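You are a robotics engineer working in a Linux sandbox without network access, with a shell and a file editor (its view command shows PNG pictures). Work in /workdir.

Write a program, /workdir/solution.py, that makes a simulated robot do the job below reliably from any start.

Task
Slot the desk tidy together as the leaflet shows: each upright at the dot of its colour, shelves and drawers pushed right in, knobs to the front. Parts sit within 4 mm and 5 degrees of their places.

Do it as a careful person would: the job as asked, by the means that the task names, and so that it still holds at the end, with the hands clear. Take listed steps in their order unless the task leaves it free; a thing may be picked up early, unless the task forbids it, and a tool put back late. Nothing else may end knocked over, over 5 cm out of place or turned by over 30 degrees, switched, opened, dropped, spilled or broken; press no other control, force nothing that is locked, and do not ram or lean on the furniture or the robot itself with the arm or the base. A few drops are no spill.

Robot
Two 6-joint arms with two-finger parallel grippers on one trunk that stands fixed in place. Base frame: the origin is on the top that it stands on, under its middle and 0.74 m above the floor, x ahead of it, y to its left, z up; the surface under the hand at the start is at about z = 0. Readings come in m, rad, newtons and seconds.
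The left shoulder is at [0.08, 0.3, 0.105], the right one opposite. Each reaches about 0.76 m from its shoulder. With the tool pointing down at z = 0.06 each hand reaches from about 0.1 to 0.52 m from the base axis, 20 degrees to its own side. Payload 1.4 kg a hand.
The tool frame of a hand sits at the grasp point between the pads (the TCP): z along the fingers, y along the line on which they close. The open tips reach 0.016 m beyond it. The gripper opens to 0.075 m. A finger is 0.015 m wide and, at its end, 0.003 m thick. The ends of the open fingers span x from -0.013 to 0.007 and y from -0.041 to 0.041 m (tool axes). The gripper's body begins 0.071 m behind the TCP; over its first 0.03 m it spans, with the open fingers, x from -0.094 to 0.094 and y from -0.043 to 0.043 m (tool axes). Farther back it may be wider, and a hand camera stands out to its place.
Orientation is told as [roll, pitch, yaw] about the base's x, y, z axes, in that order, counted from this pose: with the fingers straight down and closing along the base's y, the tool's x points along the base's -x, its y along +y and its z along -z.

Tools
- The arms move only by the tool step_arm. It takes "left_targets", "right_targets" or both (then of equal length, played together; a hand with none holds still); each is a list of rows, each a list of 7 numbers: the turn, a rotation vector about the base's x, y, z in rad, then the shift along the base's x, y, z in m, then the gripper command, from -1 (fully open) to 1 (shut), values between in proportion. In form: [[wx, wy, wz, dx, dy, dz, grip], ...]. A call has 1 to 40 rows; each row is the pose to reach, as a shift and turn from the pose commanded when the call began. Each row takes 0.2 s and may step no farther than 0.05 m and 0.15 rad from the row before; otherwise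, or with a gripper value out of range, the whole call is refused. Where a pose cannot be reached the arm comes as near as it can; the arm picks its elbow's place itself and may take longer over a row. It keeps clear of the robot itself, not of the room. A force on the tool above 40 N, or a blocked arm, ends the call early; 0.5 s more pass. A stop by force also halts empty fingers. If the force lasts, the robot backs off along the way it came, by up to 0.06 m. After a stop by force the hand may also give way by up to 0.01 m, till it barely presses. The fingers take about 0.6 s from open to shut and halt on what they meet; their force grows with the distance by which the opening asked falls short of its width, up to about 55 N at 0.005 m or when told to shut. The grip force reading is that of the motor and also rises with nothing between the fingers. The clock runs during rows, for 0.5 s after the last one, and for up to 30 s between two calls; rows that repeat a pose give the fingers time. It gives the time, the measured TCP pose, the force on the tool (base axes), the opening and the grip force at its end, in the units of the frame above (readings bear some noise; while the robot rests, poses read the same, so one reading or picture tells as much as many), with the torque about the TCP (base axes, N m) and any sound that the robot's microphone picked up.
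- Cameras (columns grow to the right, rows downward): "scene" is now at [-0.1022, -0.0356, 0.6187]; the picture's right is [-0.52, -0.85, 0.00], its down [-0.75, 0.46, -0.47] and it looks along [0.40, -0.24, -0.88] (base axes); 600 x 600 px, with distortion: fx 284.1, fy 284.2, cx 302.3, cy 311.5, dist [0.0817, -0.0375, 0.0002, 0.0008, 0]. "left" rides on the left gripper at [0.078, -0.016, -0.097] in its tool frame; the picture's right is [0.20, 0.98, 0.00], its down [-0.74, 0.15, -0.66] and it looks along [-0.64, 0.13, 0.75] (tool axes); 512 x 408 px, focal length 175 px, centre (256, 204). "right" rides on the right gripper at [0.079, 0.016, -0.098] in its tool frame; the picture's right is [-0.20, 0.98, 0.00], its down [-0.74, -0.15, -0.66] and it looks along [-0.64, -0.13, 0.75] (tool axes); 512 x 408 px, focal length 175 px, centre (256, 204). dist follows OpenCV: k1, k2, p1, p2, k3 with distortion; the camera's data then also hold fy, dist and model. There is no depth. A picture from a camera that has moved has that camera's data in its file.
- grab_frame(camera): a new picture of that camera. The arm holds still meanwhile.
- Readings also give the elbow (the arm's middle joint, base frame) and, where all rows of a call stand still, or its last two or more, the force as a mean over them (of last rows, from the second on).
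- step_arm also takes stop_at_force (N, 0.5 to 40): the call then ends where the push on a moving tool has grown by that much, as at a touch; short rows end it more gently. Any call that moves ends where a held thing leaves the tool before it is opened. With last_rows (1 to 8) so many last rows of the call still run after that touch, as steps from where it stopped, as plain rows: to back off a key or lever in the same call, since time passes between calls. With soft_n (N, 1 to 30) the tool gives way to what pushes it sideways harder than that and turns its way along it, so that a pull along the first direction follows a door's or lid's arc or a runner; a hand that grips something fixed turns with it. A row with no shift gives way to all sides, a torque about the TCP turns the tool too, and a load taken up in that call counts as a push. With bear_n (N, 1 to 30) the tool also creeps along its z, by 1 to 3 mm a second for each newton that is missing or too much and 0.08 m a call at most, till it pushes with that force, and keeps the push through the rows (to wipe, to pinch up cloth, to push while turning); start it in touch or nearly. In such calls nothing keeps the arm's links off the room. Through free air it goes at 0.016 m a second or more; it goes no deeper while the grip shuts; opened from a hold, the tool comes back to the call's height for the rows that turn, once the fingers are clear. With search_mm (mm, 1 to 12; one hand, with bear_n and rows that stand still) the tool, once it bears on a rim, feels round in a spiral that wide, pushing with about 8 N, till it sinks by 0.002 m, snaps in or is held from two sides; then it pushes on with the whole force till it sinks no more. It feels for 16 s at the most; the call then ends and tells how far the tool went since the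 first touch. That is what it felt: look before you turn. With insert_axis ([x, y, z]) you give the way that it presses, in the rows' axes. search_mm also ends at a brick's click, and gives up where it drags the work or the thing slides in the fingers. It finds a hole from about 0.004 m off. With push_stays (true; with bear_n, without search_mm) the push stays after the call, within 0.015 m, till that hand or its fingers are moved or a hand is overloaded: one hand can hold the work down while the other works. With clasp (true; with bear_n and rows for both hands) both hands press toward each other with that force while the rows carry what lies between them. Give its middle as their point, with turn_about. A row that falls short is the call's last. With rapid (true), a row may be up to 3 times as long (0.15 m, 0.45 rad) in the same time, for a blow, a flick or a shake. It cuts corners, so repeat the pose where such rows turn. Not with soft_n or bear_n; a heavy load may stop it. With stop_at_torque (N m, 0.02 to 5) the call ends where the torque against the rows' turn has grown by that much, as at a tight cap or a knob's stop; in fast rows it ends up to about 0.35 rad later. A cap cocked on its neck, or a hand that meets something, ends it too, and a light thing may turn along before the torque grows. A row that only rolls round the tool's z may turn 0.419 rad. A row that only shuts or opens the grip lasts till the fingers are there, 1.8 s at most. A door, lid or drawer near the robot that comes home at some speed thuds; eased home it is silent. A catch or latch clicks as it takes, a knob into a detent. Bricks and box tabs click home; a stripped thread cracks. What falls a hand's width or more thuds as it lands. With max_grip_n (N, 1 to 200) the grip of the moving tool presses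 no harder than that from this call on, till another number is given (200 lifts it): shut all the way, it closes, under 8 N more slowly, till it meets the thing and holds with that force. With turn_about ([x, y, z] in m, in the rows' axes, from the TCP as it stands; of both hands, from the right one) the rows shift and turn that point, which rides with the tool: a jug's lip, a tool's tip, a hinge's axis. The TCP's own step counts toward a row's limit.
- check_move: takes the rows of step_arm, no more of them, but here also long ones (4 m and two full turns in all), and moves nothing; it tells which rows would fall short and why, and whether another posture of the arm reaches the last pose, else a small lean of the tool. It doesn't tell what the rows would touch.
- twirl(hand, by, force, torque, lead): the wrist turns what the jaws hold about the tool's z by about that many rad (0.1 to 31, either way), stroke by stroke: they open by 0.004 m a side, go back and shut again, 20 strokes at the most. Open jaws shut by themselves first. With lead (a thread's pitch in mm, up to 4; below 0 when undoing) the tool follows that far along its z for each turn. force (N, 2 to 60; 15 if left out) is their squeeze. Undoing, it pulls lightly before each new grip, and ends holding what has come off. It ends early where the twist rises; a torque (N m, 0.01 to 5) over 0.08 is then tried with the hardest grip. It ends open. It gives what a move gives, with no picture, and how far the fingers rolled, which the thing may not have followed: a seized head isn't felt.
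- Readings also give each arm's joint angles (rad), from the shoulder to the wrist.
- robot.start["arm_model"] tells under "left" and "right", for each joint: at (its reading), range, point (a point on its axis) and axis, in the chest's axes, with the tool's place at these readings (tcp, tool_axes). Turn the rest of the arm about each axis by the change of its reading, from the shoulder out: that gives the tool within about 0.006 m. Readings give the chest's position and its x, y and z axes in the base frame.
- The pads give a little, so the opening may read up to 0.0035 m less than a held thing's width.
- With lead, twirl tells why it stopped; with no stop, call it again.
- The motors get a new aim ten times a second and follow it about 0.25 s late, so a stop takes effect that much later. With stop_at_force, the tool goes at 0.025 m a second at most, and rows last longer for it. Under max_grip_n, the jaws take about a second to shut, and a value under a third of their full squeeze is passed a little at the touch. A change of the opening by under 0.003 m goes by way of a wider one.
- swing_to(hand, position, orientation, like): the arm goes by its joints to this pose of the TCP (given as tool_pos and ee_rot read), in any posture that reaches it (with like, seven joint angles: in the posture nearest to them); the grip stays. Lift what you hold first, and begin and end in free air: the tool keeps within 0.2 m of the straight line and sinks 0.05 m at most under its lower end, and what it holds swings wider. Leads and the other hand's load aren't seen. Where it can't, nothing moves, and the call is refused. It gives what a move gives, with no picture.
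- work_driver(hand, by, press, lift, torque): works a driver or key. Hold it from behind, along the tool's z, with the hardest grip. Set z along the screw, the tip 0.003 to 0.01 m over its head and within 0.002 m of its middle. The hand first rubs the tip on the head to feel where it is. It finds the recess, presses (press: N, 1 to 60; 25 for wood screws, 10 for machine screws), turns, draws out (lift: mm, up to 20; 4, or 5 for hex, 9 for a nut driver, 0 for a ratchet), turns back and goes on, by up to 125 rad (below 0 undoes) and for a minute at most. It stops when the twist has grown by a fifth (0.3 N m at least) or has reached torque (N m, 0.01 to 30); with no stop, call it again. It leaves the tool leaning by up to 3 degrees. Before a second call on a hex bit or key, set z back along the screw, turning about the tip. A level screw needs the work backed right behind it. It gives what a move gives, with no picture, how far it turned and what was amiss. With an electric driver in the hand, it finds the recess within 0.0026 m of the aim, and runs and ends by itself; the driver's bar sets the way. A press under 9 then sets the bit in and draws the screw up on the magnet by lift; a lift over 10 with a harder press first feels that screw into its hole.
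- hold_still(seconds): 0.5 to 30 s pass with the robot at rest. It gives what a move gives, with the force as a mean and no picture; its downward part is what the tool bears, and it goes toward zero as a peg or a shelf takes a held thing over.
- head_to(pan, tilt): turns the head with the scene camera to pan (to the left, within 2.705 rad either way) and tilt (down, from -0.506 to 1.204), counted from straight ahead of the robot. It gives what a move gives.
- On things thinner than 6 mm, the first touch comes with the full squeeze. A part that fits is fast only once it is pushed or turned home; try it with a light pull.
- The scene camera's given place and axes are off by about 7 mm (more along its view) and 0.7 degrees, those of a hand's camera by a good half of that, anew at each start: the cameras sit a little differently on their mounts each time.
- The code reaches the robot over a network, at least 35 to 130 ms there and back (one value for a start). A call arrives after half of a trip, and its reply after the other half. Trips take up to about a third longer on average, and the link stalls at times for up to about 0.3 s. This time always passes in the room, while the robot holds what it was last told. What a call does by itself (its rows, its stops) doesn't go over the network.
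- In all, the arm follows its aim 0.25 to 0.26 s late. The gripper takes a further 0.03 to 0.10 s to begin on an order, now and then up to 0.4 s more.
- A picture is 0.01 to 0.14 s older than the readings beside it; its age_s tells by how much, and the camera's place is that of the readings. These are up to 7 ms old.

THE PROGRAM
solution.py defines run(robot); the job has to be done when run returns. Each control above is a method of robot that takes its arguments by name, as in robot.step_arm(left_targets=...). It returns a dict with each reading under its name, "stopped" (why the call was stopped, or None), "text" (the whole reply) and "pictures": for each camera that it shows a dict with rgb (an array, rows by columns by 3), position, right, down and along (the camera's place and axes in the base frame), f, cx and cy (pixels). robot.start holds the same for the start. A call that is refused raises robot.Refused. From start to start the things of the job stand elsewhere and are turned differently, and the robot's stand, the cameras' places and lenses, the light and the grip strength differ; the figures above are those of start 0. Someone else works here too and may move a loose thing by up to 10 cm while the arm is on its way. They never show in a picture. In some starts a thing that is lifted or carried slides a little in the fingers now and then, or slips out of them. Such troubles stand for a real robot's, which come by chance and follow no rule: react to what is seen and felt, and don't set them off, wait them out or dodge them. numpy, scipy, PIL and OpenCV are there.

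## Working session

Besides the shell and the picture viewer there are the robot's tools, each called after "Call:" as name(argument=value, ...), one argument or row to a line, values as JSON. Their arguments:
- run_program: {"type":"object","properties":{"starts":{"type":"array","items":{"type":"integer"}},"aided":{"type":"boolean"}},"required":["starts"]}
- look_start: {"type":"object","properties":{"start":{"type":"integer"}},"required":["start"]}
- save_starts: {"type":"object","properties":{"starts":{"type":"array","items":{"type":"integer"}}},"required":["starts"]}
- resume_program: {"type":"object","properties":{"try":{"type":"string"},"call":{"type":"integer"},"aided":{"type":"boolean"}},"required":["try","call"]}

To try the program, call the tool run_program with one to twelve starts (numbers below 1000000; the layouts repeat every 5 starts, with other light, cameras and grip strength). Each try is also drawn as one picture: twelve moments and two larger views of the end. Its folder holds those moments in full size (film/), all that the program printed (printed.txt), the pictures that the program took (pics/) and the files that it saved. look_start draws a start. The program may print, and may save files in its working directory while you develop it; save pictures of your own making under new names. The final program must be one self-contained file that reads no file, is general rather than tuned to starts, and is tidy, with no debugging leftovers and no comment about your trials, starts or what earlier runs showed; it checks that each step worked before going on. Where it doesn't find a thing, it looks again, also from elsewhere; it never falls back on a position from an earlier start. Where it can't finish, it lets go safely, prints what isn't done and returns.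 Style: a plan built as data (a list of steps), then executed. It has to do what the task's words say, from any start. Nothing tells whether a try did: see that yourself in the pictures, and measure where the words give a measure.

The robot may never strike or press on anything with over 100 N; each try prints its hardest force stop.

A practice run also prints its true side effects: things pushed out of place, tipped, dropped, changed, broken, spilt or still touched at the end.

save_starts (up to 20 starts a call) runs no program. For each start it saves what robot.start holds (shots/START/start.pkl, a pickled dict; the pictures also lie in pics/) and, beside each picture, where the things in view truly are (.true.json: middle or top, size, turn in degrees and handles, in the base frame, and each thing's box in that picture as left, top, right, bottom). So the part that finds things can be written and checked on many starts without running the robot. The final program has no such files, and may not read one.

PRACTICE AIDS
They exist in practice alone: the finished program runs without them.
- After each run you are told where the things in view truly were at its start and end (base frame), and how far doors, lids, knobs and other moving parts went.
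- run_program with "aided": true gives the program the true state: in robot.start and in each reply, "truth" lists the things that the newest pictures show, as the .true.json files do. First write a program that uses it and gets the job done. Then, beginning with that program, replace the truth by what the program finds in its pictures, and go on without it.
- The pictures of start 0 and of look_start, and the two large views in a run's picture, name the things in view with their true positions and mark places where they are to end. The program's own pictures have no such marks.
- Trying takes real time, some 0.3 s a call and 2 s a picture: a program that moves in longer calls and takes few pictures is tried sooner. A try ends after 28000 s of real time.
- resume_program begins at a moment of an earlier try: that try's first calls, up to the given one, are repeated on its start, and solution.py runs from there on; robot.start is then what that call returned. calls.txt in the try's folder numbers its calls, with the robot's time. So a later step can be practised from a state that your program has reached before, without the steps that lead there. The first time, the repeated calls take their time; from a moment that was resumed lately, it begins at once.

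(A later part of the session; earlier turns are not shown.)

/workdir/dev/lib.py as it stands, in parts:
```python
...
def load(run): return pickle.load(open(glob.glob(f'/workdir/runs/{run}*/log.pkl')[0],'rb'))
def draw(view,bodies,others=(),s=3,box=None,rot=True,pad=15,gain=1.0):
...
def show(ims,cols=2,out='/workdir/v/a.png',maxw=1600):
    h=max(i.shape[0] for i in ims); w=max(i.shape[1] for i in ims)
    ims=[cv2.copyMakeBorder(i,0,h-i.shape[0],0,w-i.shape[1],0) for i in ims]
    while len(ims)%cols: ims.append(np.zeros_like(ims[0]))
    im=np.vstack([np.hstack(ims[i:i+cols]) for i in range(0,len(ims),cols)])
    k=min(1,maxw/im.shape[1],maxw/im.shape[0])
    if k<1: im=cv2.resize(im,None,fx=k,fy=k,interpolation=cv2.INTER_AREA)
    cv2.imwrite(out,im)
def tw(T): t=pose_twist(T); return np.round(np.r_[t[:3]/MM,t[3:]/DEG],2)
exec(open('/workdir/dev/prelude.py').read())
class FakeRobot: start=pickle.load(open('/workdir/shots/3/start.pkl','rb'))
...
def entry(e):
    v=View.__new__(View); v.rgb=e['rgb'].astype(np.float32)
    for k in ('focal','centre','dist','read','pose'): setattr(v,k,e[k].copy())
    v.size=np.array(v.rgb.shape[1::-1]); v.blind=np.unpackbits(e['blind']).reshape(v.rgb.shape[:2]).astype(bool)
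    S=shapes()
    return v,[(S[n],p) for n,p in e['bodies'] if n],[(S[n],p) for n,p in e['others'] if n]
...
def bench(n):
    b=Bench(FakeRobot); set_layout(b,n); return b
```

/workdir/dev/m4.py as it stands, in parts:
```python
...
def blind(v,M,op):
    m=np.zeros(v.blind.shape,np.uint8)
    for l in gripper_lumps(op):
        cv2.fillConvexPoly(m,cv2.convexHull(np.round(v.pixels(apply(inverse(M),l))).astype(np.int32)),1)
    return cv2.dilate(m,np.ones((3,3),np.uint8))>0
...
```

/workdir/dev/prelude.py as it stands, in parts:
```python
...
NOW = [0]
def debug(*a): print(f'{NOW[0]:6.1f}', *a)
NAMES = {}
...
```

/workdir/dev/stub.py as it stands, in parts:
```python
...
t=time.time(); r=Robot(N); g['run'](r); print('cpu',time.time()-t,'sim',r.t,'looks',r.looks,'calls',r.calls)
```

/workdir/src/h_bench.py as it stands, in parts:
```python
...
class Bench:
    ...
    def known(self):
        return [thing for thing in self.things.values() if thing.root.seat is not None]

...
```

Call:
run_program(
  starts=[0,6,2,3,4],
  aided=true,
)

```text
start 0: the program ran to its end; ended at 125 s after 46 calls; force stops 0; side effects: none; picture: runs/014_start0/film.png
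truly, at the start (base frame, m): desk tidy base middle [0.257, -0.309, 0.01], turned -95.0 degrees; red-dot upright middle [0.324, -0.507, 0.077], turned -90.0 degrees; yellow-dot upright middle [0.324, -0.583, 0.077], turned -90.0 degrees; green-dot upright middle [0.324, -0.468, 0.077], turned -90.0 degrees; blue-dot upright middle [0.324, -0.545, 0.077], turned -90.0 degrees; back board middle [0.456, -0.064, 0.065], turned -93.0 degrees; panda rail middle [0.42, -0.063, 0.039], turned -93.0 degrees; lemon panel middle [0.384, -0.061, 0.042], turned -93.0 degrees; small shelf board middle [0.134, 0.071, 0.017], turned -65.0 degrees; small shelf board middle [0.171, -0.009, 0.017], turned -65.0 degrees; small shelf board middle [0.209, -0.088, 0.017], turned -65.0 degrees; pink mini drawer middle [0.18, -0.607, 0.018], turned -117.0 degrees; green mini drawer middle [0.194, -0.76, 0.018], turned -120.0 degrees; purple mini drawer middle [0.452, -0.693, 0.018], turned -85.0 degrees; short board holder middle [0.327, -0.526, 0.01], turned -90.0 degrees; long board holder middle [0.42, -0.063, 0.01], turned -93.0 degrees
truly, at the end (base frame, m): desk tidy base middle [0.257, -0.309, 0.01], turned -95.0 degrees; red-dot upright middle [0.324, -0.507, 0.077], turned -90.0 degrees; yellow-dot upright middle [0.324, -0.583, 0.077], turned -90.0 degrees; green-dot upright middle [0.324, -0.468, 0.077], turned -90.0 degrees; blue-dot upright middle [0.324, -0.545, 0.077], turned -90.0 degrees; back board middle [0.456, -0.064, 0.065], turned -93.0 degrees; panda rail middle [0.42, -0.063, 0.039], turned -93.0 degrees; lemon panel middle [0.384, -0.061, 0.042], turned -93.0 degrees; small shelf board middle [0.134, 0.071, 0.017], turned -65.0 degrees; small shelf board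 middle [0.171, -0.009, 0.017], turned -65.0 degrees; small shelf board middle [0.209, -0.088, 0.017], turned -65.0 degrees; pink mini drawer middle [0.18, -0.607, 0.018], turned -117.0 degrees; purple mini drawer middle [0.452, -0.693, 0.018], turned -85.0 degrees; short board holder middle [0.327, -0.526, 0.01], turned -90.0 degrees
))] [ 481.23 -713.58   -3.09   -0.45   -0.25  -36.41]
  99.9 travel right 3 [-0.63  0.82  1.11  0.43  2.37  0.63]
 104.7 sight purple drawer 0.29 207 [-5.97  2.19  0.05  0.57 -0.22 -5.16]
 104.7 locate purple drawer [(np.float64(0.02), np.float64(0.0)), (np.float64(-0.0), np.float64(0.0)), (np.float64(0.02), np.float64(0.0)), (np.float64(0.02), np.float64(0.0))] [ 328.28 -785.46   -1.41    0.24   -0.03  -16.49]
 104.7 travel right 3 [-1.18  0.82  1.11  0.43  0.77 -0.63]
 111.1 sight purple drawer 0.21 226 [11.07  1.11  3.83  0.03 -0.54  3.46]
 111.1 locate purple drawer [(np.float64(0.44), np.float64(0.24)), (np.float64(0.99), np.float64(0.7)), (np.float64(1.05), np.float64(0.76)), (np.float64(0.42), np.float64(0.2))] [ 458.52 -692.51    1.56    0.46    0.06   94.02]
 111.1 sight purple drawer 0.76 238 [-0.13 -0.02  1.87 -0.11 -0.29 -0.13]
 111.1   offsets [-0.14 -0.09  0.39  0.19 -1.1  -2.33] seen [ 458.46 -693.19    0.85    0.01   -0.12   94.07]
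 111.1 travel right 2 [-1.39  0.62  1.06  0.93  1.57  0.  ]
 116.0 sight mint drawer 0.06 258 [ 3.21  7.34  1.41  0.12 -0.15  2.92]
 116.0 locate mint drawer [(np.float64(0.38), np.float64(0.17)), (np.float64(0.3), np.float64(0.12)), (np.float64(0.3), np.float64(0.14)), (np.float64(0.91), np.float64(0.62))] [ 198.71 -766.64    3.44   -0.09   -0.27 -120.21]
 116.0 sight mint drawer 0.87 275 [ 0.55  0.32  3.13  0.31 -0.48 -0.42]
 116.0   offsets [-0.14  0.03  0.4   0.24 -1.13 -2.33] seen [ 198.7  -766.62    2.06   -0.21   -0.41 -120.62]
 116.0 travel right 2 [-0.4  -1.    1.9   0.67  1.57  0.  ]
 125.0 scene camera 0.61 [-8.01 -0.84  5.9  -0.47  0.28  0.69]
 125.0   glance base 0.87 292 [-1.17 -1.32  1.8  -0.   -0.   -0.11]
 125.0   glance shelf rest 0.89 313 [-0.23  0.89  2.32  0.    0.    1.95]
 125.0   glance long holder 0.74 376 [ 1.3  -0.81  1.9   0.    0.    1.71]
 125.0   glance short holder 0.68 369 [-0.53 -7.74  0.81  0.    0.    0.47]
 125.0   glance pink drawer 0.0 0 [0. 0. 0. 0. 0. 0.]
 125.0   glance mint drawer 0.0 0 [0. 0. 0. 0. 0. 0.]
 125.0   glance purple drawer 0.0 0 [0. 0. 0. 0. 0. 0.]
base [ 253.19 -311.6    -0.46   -0.69   -0.04  -95.33]
shelf rest [169.71  -8.83   0.22   0.05  -0.   -67.53]
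long holder [418.71 -63.89  -0.96   0.01   0.23 -95.17]
short holder [ 327.91 -528.74    0.15   -0.28   -0.08  -91.3 ]
pink drawer [ 183.19 -612.     -0.15   -0.23   -0.01 -117.72]
mint drawer [ 198.7  -766.62    2.06   -0.21   -0.41 -120.62]
purple drawer [ 458.46 -693.19    0.85    0.01   -0.12   94.07]

start 6: the program ran to its end; ended at 94 s after 31 calls; force stops 0; side effects: none; picture: runs/014_start6/film.png
truly, at the start (base frame, m): desk tidy base middle [0.297, 0.102, 0.01], turned -74.0 degrees; red-dot upright middle [0.307, -0.114, 0.077], turned -65.0 degrees; yellow-dot upright middle [0.34, -0.183, 0.077], turned -65.0 degrees; green-dot upright middle [0.292, -0.08, 0.077], turned -65.0 degrees; blue-dot upright middle [0.323, -0.149, 0.077], turned -65.0 degrees; back board middle [0.423, 0.403, 0.065], turned -89.0 degrees; panda rail middle [0.387, 0.402, 0.039], turned -89.0 degrees; lemon panel middle [0.351, 0.402, 0.042], turned -89.0 degrees; small shelf board middle [0.163, 0.462, 0.017], turned -69.0 degrees; small shelf board middle [0.194, 0.38, 0.017], turned -69.0 degrees; small shelf board middle [0.225, 0.297, 0.017], turned -69.0 degrees; pink mini drawer middle [0.205, -0.274, 0.018], turned -92.0 degrees; green mini drawer middle [0.276, -0.393, 0.018], turned -54.0 degrees; purple mini drawer middle [0.416, -0.303, 0.018], turned -103.0 degrees; long board holder middle [0.387, 0.402, 0.01], turned -89.0 degrees; short board holder middle [0.318, -0.13, 0.01], turned -65.0 degrees
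truly, at the end (base frame, m): desk tidy base middle [0.297, 0.102, 0.01], turned -74.0 degrees; red-dot upright middle [0.307, -0.114, 0.077], turned -65.0 degrees; yellow-dot upright middle [0.34, -0.183, 0.077], turned -65.0 degrees; green-dot upright middle [0.292, -0.08, 0.077], turned -65.0 degrees; blue-dot upright middle [0.323, -0.149, 0.077], turned -65.0 degrees; back board middle [0.423, 0.403, 0.065], turned -89.0 degrees; panda rail middle [0.387, 0.402, 0.039], turned -89.0 degrees; lemon panel middle [0.351, 0.402, 0.042], turned -89.0 degrees; small shelf board middle [0.163, 0.462, 0.017], turned -69.0 degrees; small shelf board middle [0.194, 0.38, 0.017], turned -69.0 degrees; small shelf board middle [0.225, 0.297, 0.017], turned -69.0 degrees; pink mini drawer middle [0.205, -0.274, 0.018], turned -92.0 degrees; green mini drawer middle [0.276, -0.393, 0.018], turned -54.0 degrees; purple mini drawer middle [0.416, -0.303, 0.018], turned -103.0 degrees; shelf rest middle [0.194, 0.38, 0.007], turned -69.0 degrees; long board holder middle [0.387, 0.402, 0.01], turned -89.0 degrees
0.14  -64.19]
  63.4   offsets [-0.31  0.2  -0.48 -2.06 -1.79 -3.26] seen [ 325.63 -132.76    2.41   -0.3    -0.04  -64.46]
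  63.4 colours (1, 3, 0, 2) [0.87 0.62 0.95 0.6 ] 3.0440793
  63.4 travel left 2 [-0.4  -1.    1.9   0.67  1.57  0.  ]
  74.0 travel right 2 [ 0.19 -0.64  2.22  1.3   1.57 -0.  ]
  79.0 sight pink drawer 0.81 275 [-7.35  8.16  8.53  3.21  2.04 -6.2 ]
  79.0   offsets [ 0.29  1.29  0.69  1.36  1.03 -0.55] seen [ 208.74 -270.19    0.83    0.29   -0.17  -97.21]
  79.0 travel right 3 [0.   0.18 1.59 1.11 1.57 0.  ]
  85.2 sight purple drawer 0.78 249 [ 7.87 -5.74 -3.15  0.2   0.24 -6.28]
  85.2   offsets [ 0.72  0.69  0.76  2.08  1.07 -0.88] seen [ 416.83 -304.1    -0.54    0.09    0.01 -107.67]
  85.2 travel right 2 [-0.36 -0.3   2.04  1.14  1.57 -0.  ]
  89.2 sight mint drawer 0.9 291 [  1.36 -17.01   1.69   0.72  -1.79  -6.07]
  89.2   offsets [ 1.1   1.09  0.41  3.16  0.78 -1.09] seen [ 268.89 -392.37    1.29   -0.09   -0.81  -58.38]
  89.2 travel right 2 [-0.4  -1.    1.9   0.67  1.57  0.  ]
  93.5 scene camera 0.55 [ 6.21 -2.59  2.8   0.12  0.07 -0.02]
  93.5   glance base 0.92 317 [ 0.61 -3.23  3.91  0.    0.   -0.79]
  93.5   glance shelf rest 0.84 243 [-0.15  0.03 -0.05 -0.   -0.   -0.58]
  93.5   glance leaflet 0.71 238 [ 6.41  4.98 -2.59  0.    0.   -0.09]
  93.5   glance long holder 0.78 427 [ 2.91 -2.74  5.78 -0.   -0.   -3.55]
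  93.5   glance short holder 0.66 606 [-0.89 -0.26  1.96 -0.    0.   -0.53]
  93.5   glance pink drawer 0.82 144 [ 4.18 10.28  2.04 -0.    0.    4.83]
  93.5   glance mint drawer 0.41 154 [10.82  6.27  2.54  0.    0.    3.41]
  93.5 locate mint drawer [(np.float64(1.17), np.float64(0.82)), (np.float64(0.42), np.float64(0.21)), (np.float64(0.5), np.float64(0.33)), (np.float64(1.04), np.float64(0.75))] [ 290.57 -391.81    3.04    0.05   -0.92  -53.11]
  93.5 MOVED mint drawer [ 268.89 -392.37    1.29   -0.09   -0.81  -58.38] [ 290.57 -391.81    0.      0.      0.    -53.12]
  93.5   glance purple drawer 0.71 124 [-2.77 13.58  3.46  0.    0.    4.6 ]
base [305.57 102.99   1.52   0.03  -0.2  -72.74]
shelf rest [199.93 380.56   0.36  -0.     0.61 -67.8 ]
leaflet [571.09  32.62   0.    -0.    -0.   -91.  ]
long holder [392.46 405.74  -0.11  -0.19  -0.01 -85.27]
short holder [ 325.63 -132.76    2.41   -0.3    -0.04  -64.46]
pink drawer [ 208.74 -270.19    0.83    0.29   -0.17  -97.21]
mint drawer [ 290.57 -391.81    0.      0.      0.    -53.12]
purple drawer [ 416.83 -304.1    -0.54    0.09    0.01 -107.67]

start 2: the program ran to its end; ended at 62 s after 24 calls; force stops 0; side effects: none; picture: runs/014_start2/film.png
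truly, at the start (base frame, m): desk tidy base middle [0.248, 0.089, 0.01], turned -84.0 degrees; red-dot upright middle [0.199, -0.124, 0.077], turned -88.0 degrees; yellow-dot upright middle [0.202, -0.2, 0.077], turned -88.0 degrees; green-dot upright middle [0.197, -0.086, 0.077], turned -88.0 degrees; blue-dot upright middle [0.2, -0.162, 0.077], turned -88.0 degrees; back board middle [0.452, 0.361, 0.065], turned -94.0 degrees; panda rail middle [0.416, 0.364, 0.039], turned -94.0 degrees; lemon panel middle [0.38, 0.366, 0.042], turned -94.0 degrees; small shelf board middle [0.232, 0.453, 0.017], turned -85.0 degrees; small shelf board middle [0.24, 0.366, 0.017], turned -85.0 degrees; small shelf board middle [0.248, 0.278, 0.017], turned -85.0 degrees; pink mini drawer middle [0.224, -0.276, 0.018], turned -92.0 degrees; green mini drawer middle [0.199, -0.367, 0.018], turned -89.0 degrees; purple mini drawer middle [0.362, -0.252, 0.018], turned -83.0 degrees; long board holder middle [0.416, 0.364, 0.01], turned -94.0 degrees; shelf rest middle [0.24, 0.366, 0.007], turned -85.0 degrees
truly, at the end (base frame, m): desk tidy base middle [0.248, 0.089, 0.01], turned -84.0 degrees; red-dot upright middle [0.199, -0.124, 0.077], turned -88.0 degrees; yellow-dot upright middle [0.202, -0.2, 0.077], turned -88.0 degrees; green-dot upright middle [0.197, -0.086, 0.077], turned -88.0 degrees; blue-dot upright middle [0.2, -0.162, 0.077], turned -88.0 degrees; back board middle [0.452, 0.361, 0.065], turned -94.0 degrees; panda rail middle [0.416, 0.364, 0.039], turned -94.0 degrees; lemon panel middle [0.38, 0.366, 0.042], turned -94.0 degrees; small shelf board middle [0.232, 0.453, 0.017], turned -85.0 degrees; small shelf board middle [0.24, 0.366, 0.017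], turned -85.0 degrees; small shelf board middle [0.248, 0.278, 0.017], turned -85.0 degrees; pink mini drawer middle [0.224, -0.276, 0.018], turned -92.0 degrees; green mini drawer middle [0.199, -0.367, 0.018], turned -89.0 degrees; purple mini drawer middle [0.362, -0.252, 0.018], turned -83.0 degrees; shelf rest middle [0.24, 0.366, 0.007], turned -85.0 degrees; long board holder middle [0.416, 0.364, 0.01], turned -94.0 degrees
oat64(0.77)), (np.float64(0.18), np.float64(0.08))] [592.1    4.45  -3.68   0.78   0.26 -84.  ]
  18.8 locate short holder [(np.float64(0.9), np.float64(0.53)), (np.float64(0.36), np.float64(0.2)), (np.float64(0.37), np.float64(0.21)), (np.float64(0.07), np.float64(0.0))] [ 183.71 -140.19    5.97   -0.27    0.92  -87.52]
  18.8 locate mint drawer [(np.float64(0.01), np.float64(0.0)), (np.float64(-0.03), np.float64(0.0)), (np.float64(0.03), np.float64(0.0)), (np.float64(0.03), np.float64(0.0))] [172.63 -84.    -0.4   -0.08   0.01 -87.67]
  18.8 locate mint drawer [(np.float64(0.48), np.float64(0.33)), (np.float64(0.46), np.float64(0.26)), (np.float64(0.59), np.float64(0.39)), (np.float64(0.48), np.float64(0.22))] [ 222.81 -367.78    1.14   -0.18   -0.01    0.34]
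  18.8 locate mint drawer [(np.float64(0.59), np.float64(0.38)), (np.float64(0.56), np.float64(0.36)), (np.float64(0.57), np.float64(0.37)), (np.float64(0.43), np.float64(0.18))] [ 223.95 -354.82   -0.02   -0.15    0.38   91.21]
  18.8 travel left 2 [ 0.9  -0.02  1.44  1.2   1.57  0.  ]
  35.8 locate mint drawer [(np.float64(0.03), np.float64(0.0)), (np.float64(0.02), np.float64(0.0)), (np.float64(-0.03), np.float64(0.0)), (np.float64(0.02), np.float64(0.0))] [ 479.49 -556.58    2.67   -0.05    0.05  -77.77]
  35.8 travel left 2 [-0.   -0.52  1.79  1.36  1.57  0.  ]
  41.1 locate mint drawer [(np.float64(-0.0), np.float64(0.0)), (np.float64(0.0), np.float64(0.0)), (np.float64(0.02), np.float64(0.0)), (np.float64(0.03), np.float64(0.0))] [377.75 270.6    2.33   0.22  -0.18 -91.29]
  41.1 travel left 2 [-0.9  -0.02  1.44  1.2   1.57 -0.  ]
  46.5 locate mint drawer [(np.float64(0.03), np.float64(0.0)), (np.float64(0.0), np.float64(0.0)), (np.float64(0.0), np.float64(0.0)), (np.float64(0.02), np.float64(0.0))] [650.17 813.99   2.14  -0.    -0.01 -62.51]
  46.5 travel left 2 [-0.4  -1.    1.9   0.67  1.57  0.  ]
  52.4 travel right 2 [ 0.   -0.52  1.79  1.36  1.57 -0.  ]
  56.7 locate mint drawer [(np.float64(0.6), np.float64(0.38)), (np.float64(0.25), np.float64(0.08)), (np.float64(0.32), np.float64(0.12)), (np.float64(0.53), np.float64(0.36))] [ 237.24 -377.18    0.09    0.96   -0.34    0.54]
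  56.7 travel right 2 [-0.9  -0.02  1.44  1.2   1.57 -0.  ]
  62.0 locate mint drawer [(np.float64(0.03), np.float64(0.0)), (np.float64(0.0), np.float64(0.0)), (np.float64(0.0), np.float64(0.0)), (np.float64(0.03), np.float64(0.0))] [ 640.79 -380.28   -0.52    0.01   -0.    -90.05]
TROUBLE not found: mint drawer

start 3: the program ran to its end; ended at 119 s after 44 calls; force stops 0; side effects: none; picture: runs/014_start3/film.png
truly, at the start (base frame, m): desk tidy base middle [0.247, 0.114, 0.01], turned -91.0 degrees; red-dot upright middle [0.227, -0.102, 0.077], turned -73.0 degrees; yellow-dot upright middle [0.249, -0.175, 0.077], turned -73.0 degrees; green-dot upright middle [0.216, -0.065, 0.077], turned -73.0 degrees; blue-dot upright middle [0.238, -0.138, 0.077], turned -73.0 degrees; back board middle [0.457, 0.387, 0.065], turned -90.0 degrees; panda rail middle [0.421, 0.387, 0.039], turned -90.0 degrees; lemon panel middle [0.385, 0.387, 0.042], turned -90.0 degrees; small shelf board middle [0.203, 0.491, 0.017], turned -77.0 degrees; small shelf board middle [0.223, 0.405, 0.017], turned -77.0 degrees; small shelf board middle [0.244, 0.32, 0.017], turned -77.0 degrees; pink mini drawer middle [0.22, -0.269, 0.018], turned -87.0 degrees; green mini drawer middle [0.197, -0.368, 0.018], turned -118.0 degrees; purple mini drawer middle [0.405, -0.18, 0.018], turned -102.0 degrees; long board holder middle [0.421, 0.387, 0.01], turned -90.0 degrees; shelf rest middle [0.223, 0.405, 0.007], turned -77.0 degrees
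truly, at the end (base frame, m): desk tidy base middle [0.247, 0.114, 0.01], turned -91.0 degrees; red-dot upright middle [0.227, -0.102, 0.077], turned -73.0 degrees; yellow-dot upright middle [0.249, -0.175, 0.077], turned -73.0 degrees; green-dot upright middle [0.216, -0.065, 0.077], turned -73.0 degrees; blue-dot upright middle [0.238, -0.138, 0.077], turned -73.0 degrees; back board middle [0.457, 0.387, 0.065], turned -90.0 degrees; panda rail middle [0.421, 0.387, 0.039], turned -90.0 degrees; lemon panel middle [0.385, 0.387, 0.042], turned -90.0 degrees; small shelf board middle [0.203, 0.491, 0.017], turned -77.0 degrees; small shelf board middle [0.223, 0.405, 0.017], turned -77.0 degrees; small shelf board middle [0.244, 0.32, 0.017], turned -77.0 degrees; pink mini drawer middle [0.22, -0.269, 0.018], turned -87.0 degrees; green mini drawer middle [0.197, -0.368, 0.018], turned -118.0 degrees; purple mini drawer middle [0.405, -0.18, 0.018], turned -102.0 degrees; shelf rest middle [0.223, 0.405, 0.007], turned -77.0 degrees; long board holder middle [0.421, 0.387, 0.01], turned -90.0 degrees
-1.08  0.29]
  85.4   offsets [-0.17  0.35 -0.33  0.41  0.24  0.63] seen [245.39 113.47   0.5   -0.82   0.03 -90.09]
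  85.4 travel left 2 [-0.4  -1.    1.9   0.67  1.57  0.  ]
  92.7 travel right 2 [ 0.82 -0.53  1.89  1.26  1.57  0.  ]
  98.5 sight short holder 0.6 1109 [-0.93  9.84  5.77  0.92  0.56 -0.13]
  98.5 locate short holder [(np.float64(0.39), np.float64(0.25)), (np.float64(0.35), np.float64(0.17)), (np.float64(0.58), np.float64(0.36)), (np.float64(0.32), np.float64(0.18))] [ 232.53 -114.22    1.95    0.53   -0.51  106.46]
  98.5   offsets [ 0.1   0.23  0.62  0.16 -0.01 -0.04] seen [ 235.5  -115.78    0.4     0.07   -0.01  -73.46]
  98.5 colours (1, 3, 0, 2) [0.84 0.38 0.75 0.93] 2.8872566
  98.5 travel right 3 [ 0.28 -0.13  1.8   0.95  1.57 -0.  ]
 104.6 sight purple drawer 0.89 226 [-2.46 34.54 -2.61 -0.16  0.09  0.82]
 104.6   offsets [-0.36  0.01  0.44  0.63 -0.    0.16] seen [ 411.27 -184.55   -1.17   -0.08    0.     77.07]
 104.6 travel right 2 [ 0.08 -0.53  2.17  1.32  1.38 -0.81]
 108.4 sight pink drawer 0.9 282 [ 6.09 -2.9  -2.03 -0.06 -0.   -0.69]
 108.4   offsets [-0.24  0.16  0.16  0.75  0.04  0.28] seen [ 223.56 -270.85   -1.12   -0.08    0.04  -88.14]
 108.4 travel right 2 [-0.62 -0.56  2.19  1.25  1.57  0.  ]
 113.4 sight mint drawer 0.88 251 [-19.58 -16.31  -0.61   0.01  -0.3   -2.75]
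 113.4   offsets [-0.43  0.41 -0.01  0.7  -0.17  0.08] seen [ 197.89 -376.62   -0.32   -0.14   -0.09 -119.  ]
 113.4 travel right 2 [-0.4  -1.    1.9   0.67  1.57  0.  ]
 118.0 scene camera 0.63 [-11.87  14.38   3.91   0.95   1.34  -0.19]
 118.0   glance base 0.91 339 [-0.62  0.56  0.55  0.   -0.   -1.35]
 118.0   glance shelf rest 0.77 273 [-1.89  5.62 -6.74  0.   -0.   -0.43]
 118.0   glance long holder 0.78 386 [-0.49  0.42 -1.12 -0.    0.    0.35]
 118.0   glance short holder 0.67 598 [-0.07 -4.62  1.01 -0.   -0.   -0.65]
 118.0   glance pink drawer 0.83 140 [-1.48 -0.15  1.24 -0.   -0.   -0.26]
 118.0   glance mint drawer 0.91 79 [-3.67 -0.06  0.6   0.   -0.   -0.57]
 118.0   glance purple drawer 0.75 81 [-0.05 -0.48  0.41 -0.    0.   -1.02]
base [245.39 113.47   0.5   -0.82   0.03 -90.09]
shelf rest [222.78 403.65   0.01   0.04   0.05 -76.05]
long holder [422.76 385.52  -0.56   0.05  -0.08 -90.55]
short holder [ 235.5  -115.78    0.4     0.07   -0.01  -73.46]
pink drawer [ 223.56 -270.85   -1.12   -0.08    0.04  -88.14]
mint drawer [ 197.89 -376.62   -0.32   -0.14   -0.09 -119.  ]
purple drawer [ 411.27 -184.55   -1.17   -0.08    0.     77.07]

start 4: the program ran to its end; ended at 77 s after 28 calls; force stops 0; side effects: none; picture: runs/014_start4/film.png
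truly, at the start (base frame, m): desk tidy base middle [0.259, 0.105, 0.01], turned -112.0 degrees; red-dot upright middle [0.136, -0.113, 0.077], turned -68.0 degrees; yellow-dot upright middle [0.164, -0.184, 0.077], turned -68.0 degrees; green-dot upright middle [0.122, -0.078, 0.077], turned -68.0 degrees; blue-dot upright middle [0.15, -0.148, 0.077], turned -68.0 degrees; back board middle [0.42, 0.413, 0.065], turned -75.0 degrees; panda rail middle [0.386, 0.404, 0.039], turned -75.0 degrees; lemon panel middle [0.351, 0.395, 0.042], turned -75.0 degrees; small shelf board middle [0.209, 0.471, 0.017], turned -101.0 degrees; small shelf board middle [0.192, 0.385, 0.017], turned -101.0 degrees; small shelf board middle [0.175, 0.298, 0.017], turned -101.0 degrees; pink mini drawer middle [0.237, -0.275, 0.018], turned -94.0 degrees; green mini drawer middle [0.254, -0.379, 0.018], turned -55.0 degrees; purple mini drawer middle [0.48, -0.176, 0.018], turned -73.0 degrees; long board holder middle [0.386, 0.404, 0.01], turned -75.0 degrees; desk tidy leaflet middle [0.61, 0.181, 0.133], turned -86.0 degrees
truly, at the end (base frame, m): desk tidy base middle [0.259, 0.105, 0.01], turned -112.0 degrees; red-dot upright middle [0.136, -0.113, 0.077], turned -68.0 degrees; yellow-dot upright middle [0.164, -0.184, 0.077], turned -68.0 degrees; green-dot upright middle [0.122, -0.078, 0.077], turned -68.0 degrees; blue-dot upright middle [0.15, -0.148, 0.077], turned -68.0 degrees; back board middle [0.42, 0.413, 0.065], turned -75.0 degrees; panda rail middle [0.386, 0.404, 0.039], turned -75.0 degrees; lemon panel middle [0.351, 0.395, 0.042], turned -75.0 degrees; small shelf board middle [0.209, 0.471, 0.017], turned -101.0 degrees; small shelf board middle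 [0.192, 0.385, 0.017], turned -101.0 degrees; small shelf board middle [0.175, 0.298, 0.017], turned -101.0 degrees; pink mini drawer middle [0.237, -0.275, 0.018], turned -94.0 degrees; green mini drawer middle [0.254, -0.379, 0.018], turned -55.0 degrees; purple mini drawer middle [0.48, -0.176, 0.018], turned -73.0 degrees; shelf rest middle [0.192, 0.385, 0.007], turned -101.0 degrees; long board holder middle [0.386, 0.404, 0.01], turned -75.0 degrees
0.19 -110.92]
  38.8 travel left 2 [-0.4  -1.    1.9   0.67  1.57  0.  ]
  46.3 travel right 2 [ 1.13 -0.74  1.95  1.41  1.57  0.  ]
  53.0 sight short holder 0.58 1150 [-7.81  1.92  3.35 -1.35  1.62 -0.68]
  53.0 locate short holder [(np.float64(0.89), np.float64(0.58)), (np.float64(0.28), np.float64(0.14)), (np.float64(0.33), np.float64(0.12)), (np.float64(0.6), np.float64(0.36))] [ 137.81 -122.76    3.37   -0.25    2.22  -68.31]
  53.0   offsets [ 0.19 -0.36  0.74 -0.34  1.64 -1.08] seen [ 148.12 -128.75    0.5    -0.03    0.16  -67.99]
  53.0 colours (1, 3, 0, 2) [0.78 0.27 0.57 0.91] 2.532669
  53.0 travel right 4 [ 0.3  -0.17  2.23  0.3   1.57 -0.  ]
  63.1 sight purple drawer 0.74 191 [ 9.13  8.32 -0.25 -0.15 -0.01 -0.96]
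  63.1   offsets [ 0.5  -0.3   0.76 -0.5   1.61 -1.11] seen [ 488.01 -176.66   -0.22   -0.07    0.04  -73.37]
  63.1 travel right 3 [ 0.13 -0.55  2.18  1.24  1.57  0.  ]
  68.2 sight pink drawer 0.86 225 [ 3.44  6.97 -1.09  0.18 -0.24  0.21]
  68.2   offsets [ 0.47 -0.35  0.64 -0.24  1.37 -1.29] seen [ 243.69 -279.7    -0.59   -0.02   -0.11  -93.65]
  68.2 travel right 2 [-0.37 -0.43  2.13  1.19  1.57 -0.  ]
  71.6 sight mint drawer 0.88 258 [ 6.52  1.05 -0.73 -0.42 -0.78  0.03]
  71.6   offsets [ 0.27 -0.48  0.58  0.16  0.74 -1.75] seen [ 257.24 -377.99   -0.35   -0.27   -0.26  -53.95]
  71.6 travel right 2 [-0.4  -1.    1.9   0.67  1.57  0.  ]
  76.1 scene camera 0.51 [-3.53  2.14 -5.02  0.6   0.    0.05]
  76.1   glance base 0.88 361 [ 0.14 -1.26  4.37  0.   -0.   -0.72]
  76.1   glance shelf rest 0.84 126 [ 1.03  0.69 -0.62  0.    0.   -0.19]
  76.1   glance leaflet 0.75 222 [12.23  8.33  0.95  0.    0.   -0.37]
  76.1   glance long holder 0.7 327 [-0.49 -4.58  2.13 -0.    0.   -0.56]
  76.1   glance short holder 0.66 863 [-0.7  -7.76  1.73 -0.    0.    0.18]
  76.1   glance pink drawer 0.81 186 [-0.89 -2.24  1.42  0.   -0.   -0.51]
  76.1   glance mint drawer 0.0 0 [0. 0. 0. 0. 0. 0.]
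  76.1   glance purple drawer 0.79 147 [-0.47 -0.48  0.68  0.   -0.    0.58]
base [ 253.91  102.72    0.42   -0.51   -0.19 -110.92]
shelf rest [ 186.    385.2     0.5     0.07    0.16 -100.62]
leaflet [601.67 193.23   0.     0.     0.   -85.47]
long holder [383.19 404.34   0.02   0.06  -0.06 -74.39]
short holder [ 148.12 -128.75    0.5    -0.03    0.16  -67.99]
pink drawer [ 243.69 -279.7    -0.59   -0.02   -0.11  -93.65]
mint drawer [ 257.24 -377.99   -0.35   -0.27   -0.26  -53.95]
purple drawer [ 488.01 -176.66   -0.22   -0.07    0.04  -73.37]
```

```bash
cd /workdir; python3 - <<'EOF'
p='/workdir/dev/prelude.py'; s=open(p).read()
s=s.replace("def debug(*a): print(f'{NOW[0]:6.1f}', *a)","DEBUG = open('debug.txt', 'w', buffering=1) if __name__ != '__main__' and 'STUB' not in globals() else None\nnp.set_printoptions(legacy='1.25')\ndef debug(*a): print(f'{NOW[0]:6.1f}', *a, file=DEBUG)")
open(p,'w').write(s)
p='/workdir/dev/stub.py'; s=open(p).read()
s=s.replace("g={}\n","g={'STUB':1}\n"); open(p,'w').write(s)
EOF
cat > dev/m18.py <<'EOF'
exec(open('/workdir/dev/lib.py').read())
ims=[]
for n in (0,6,2,3,4):
    e=[e for e in load(f'014_start{n}') if e['tag']=='scene'][0]; v,_,_=entry(e); b=bench(n%5)
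    im=draw(v,[t.body for t in b.known()],s=1,box=[0,0,600,600],rot=False)
    c,_=cv2.findContours(v.blind.astype(np.uint8),cv2.RETR_LIST,cv2.CHAIN_APPROX_NONE); cv2.drawContours(im,c,-1,(0,255,255),1)
    ims.append(im[20:500])
show(ims,3,maxw=1800)
EOF
python3 dev/m18.py
```

```text
(no output)
```

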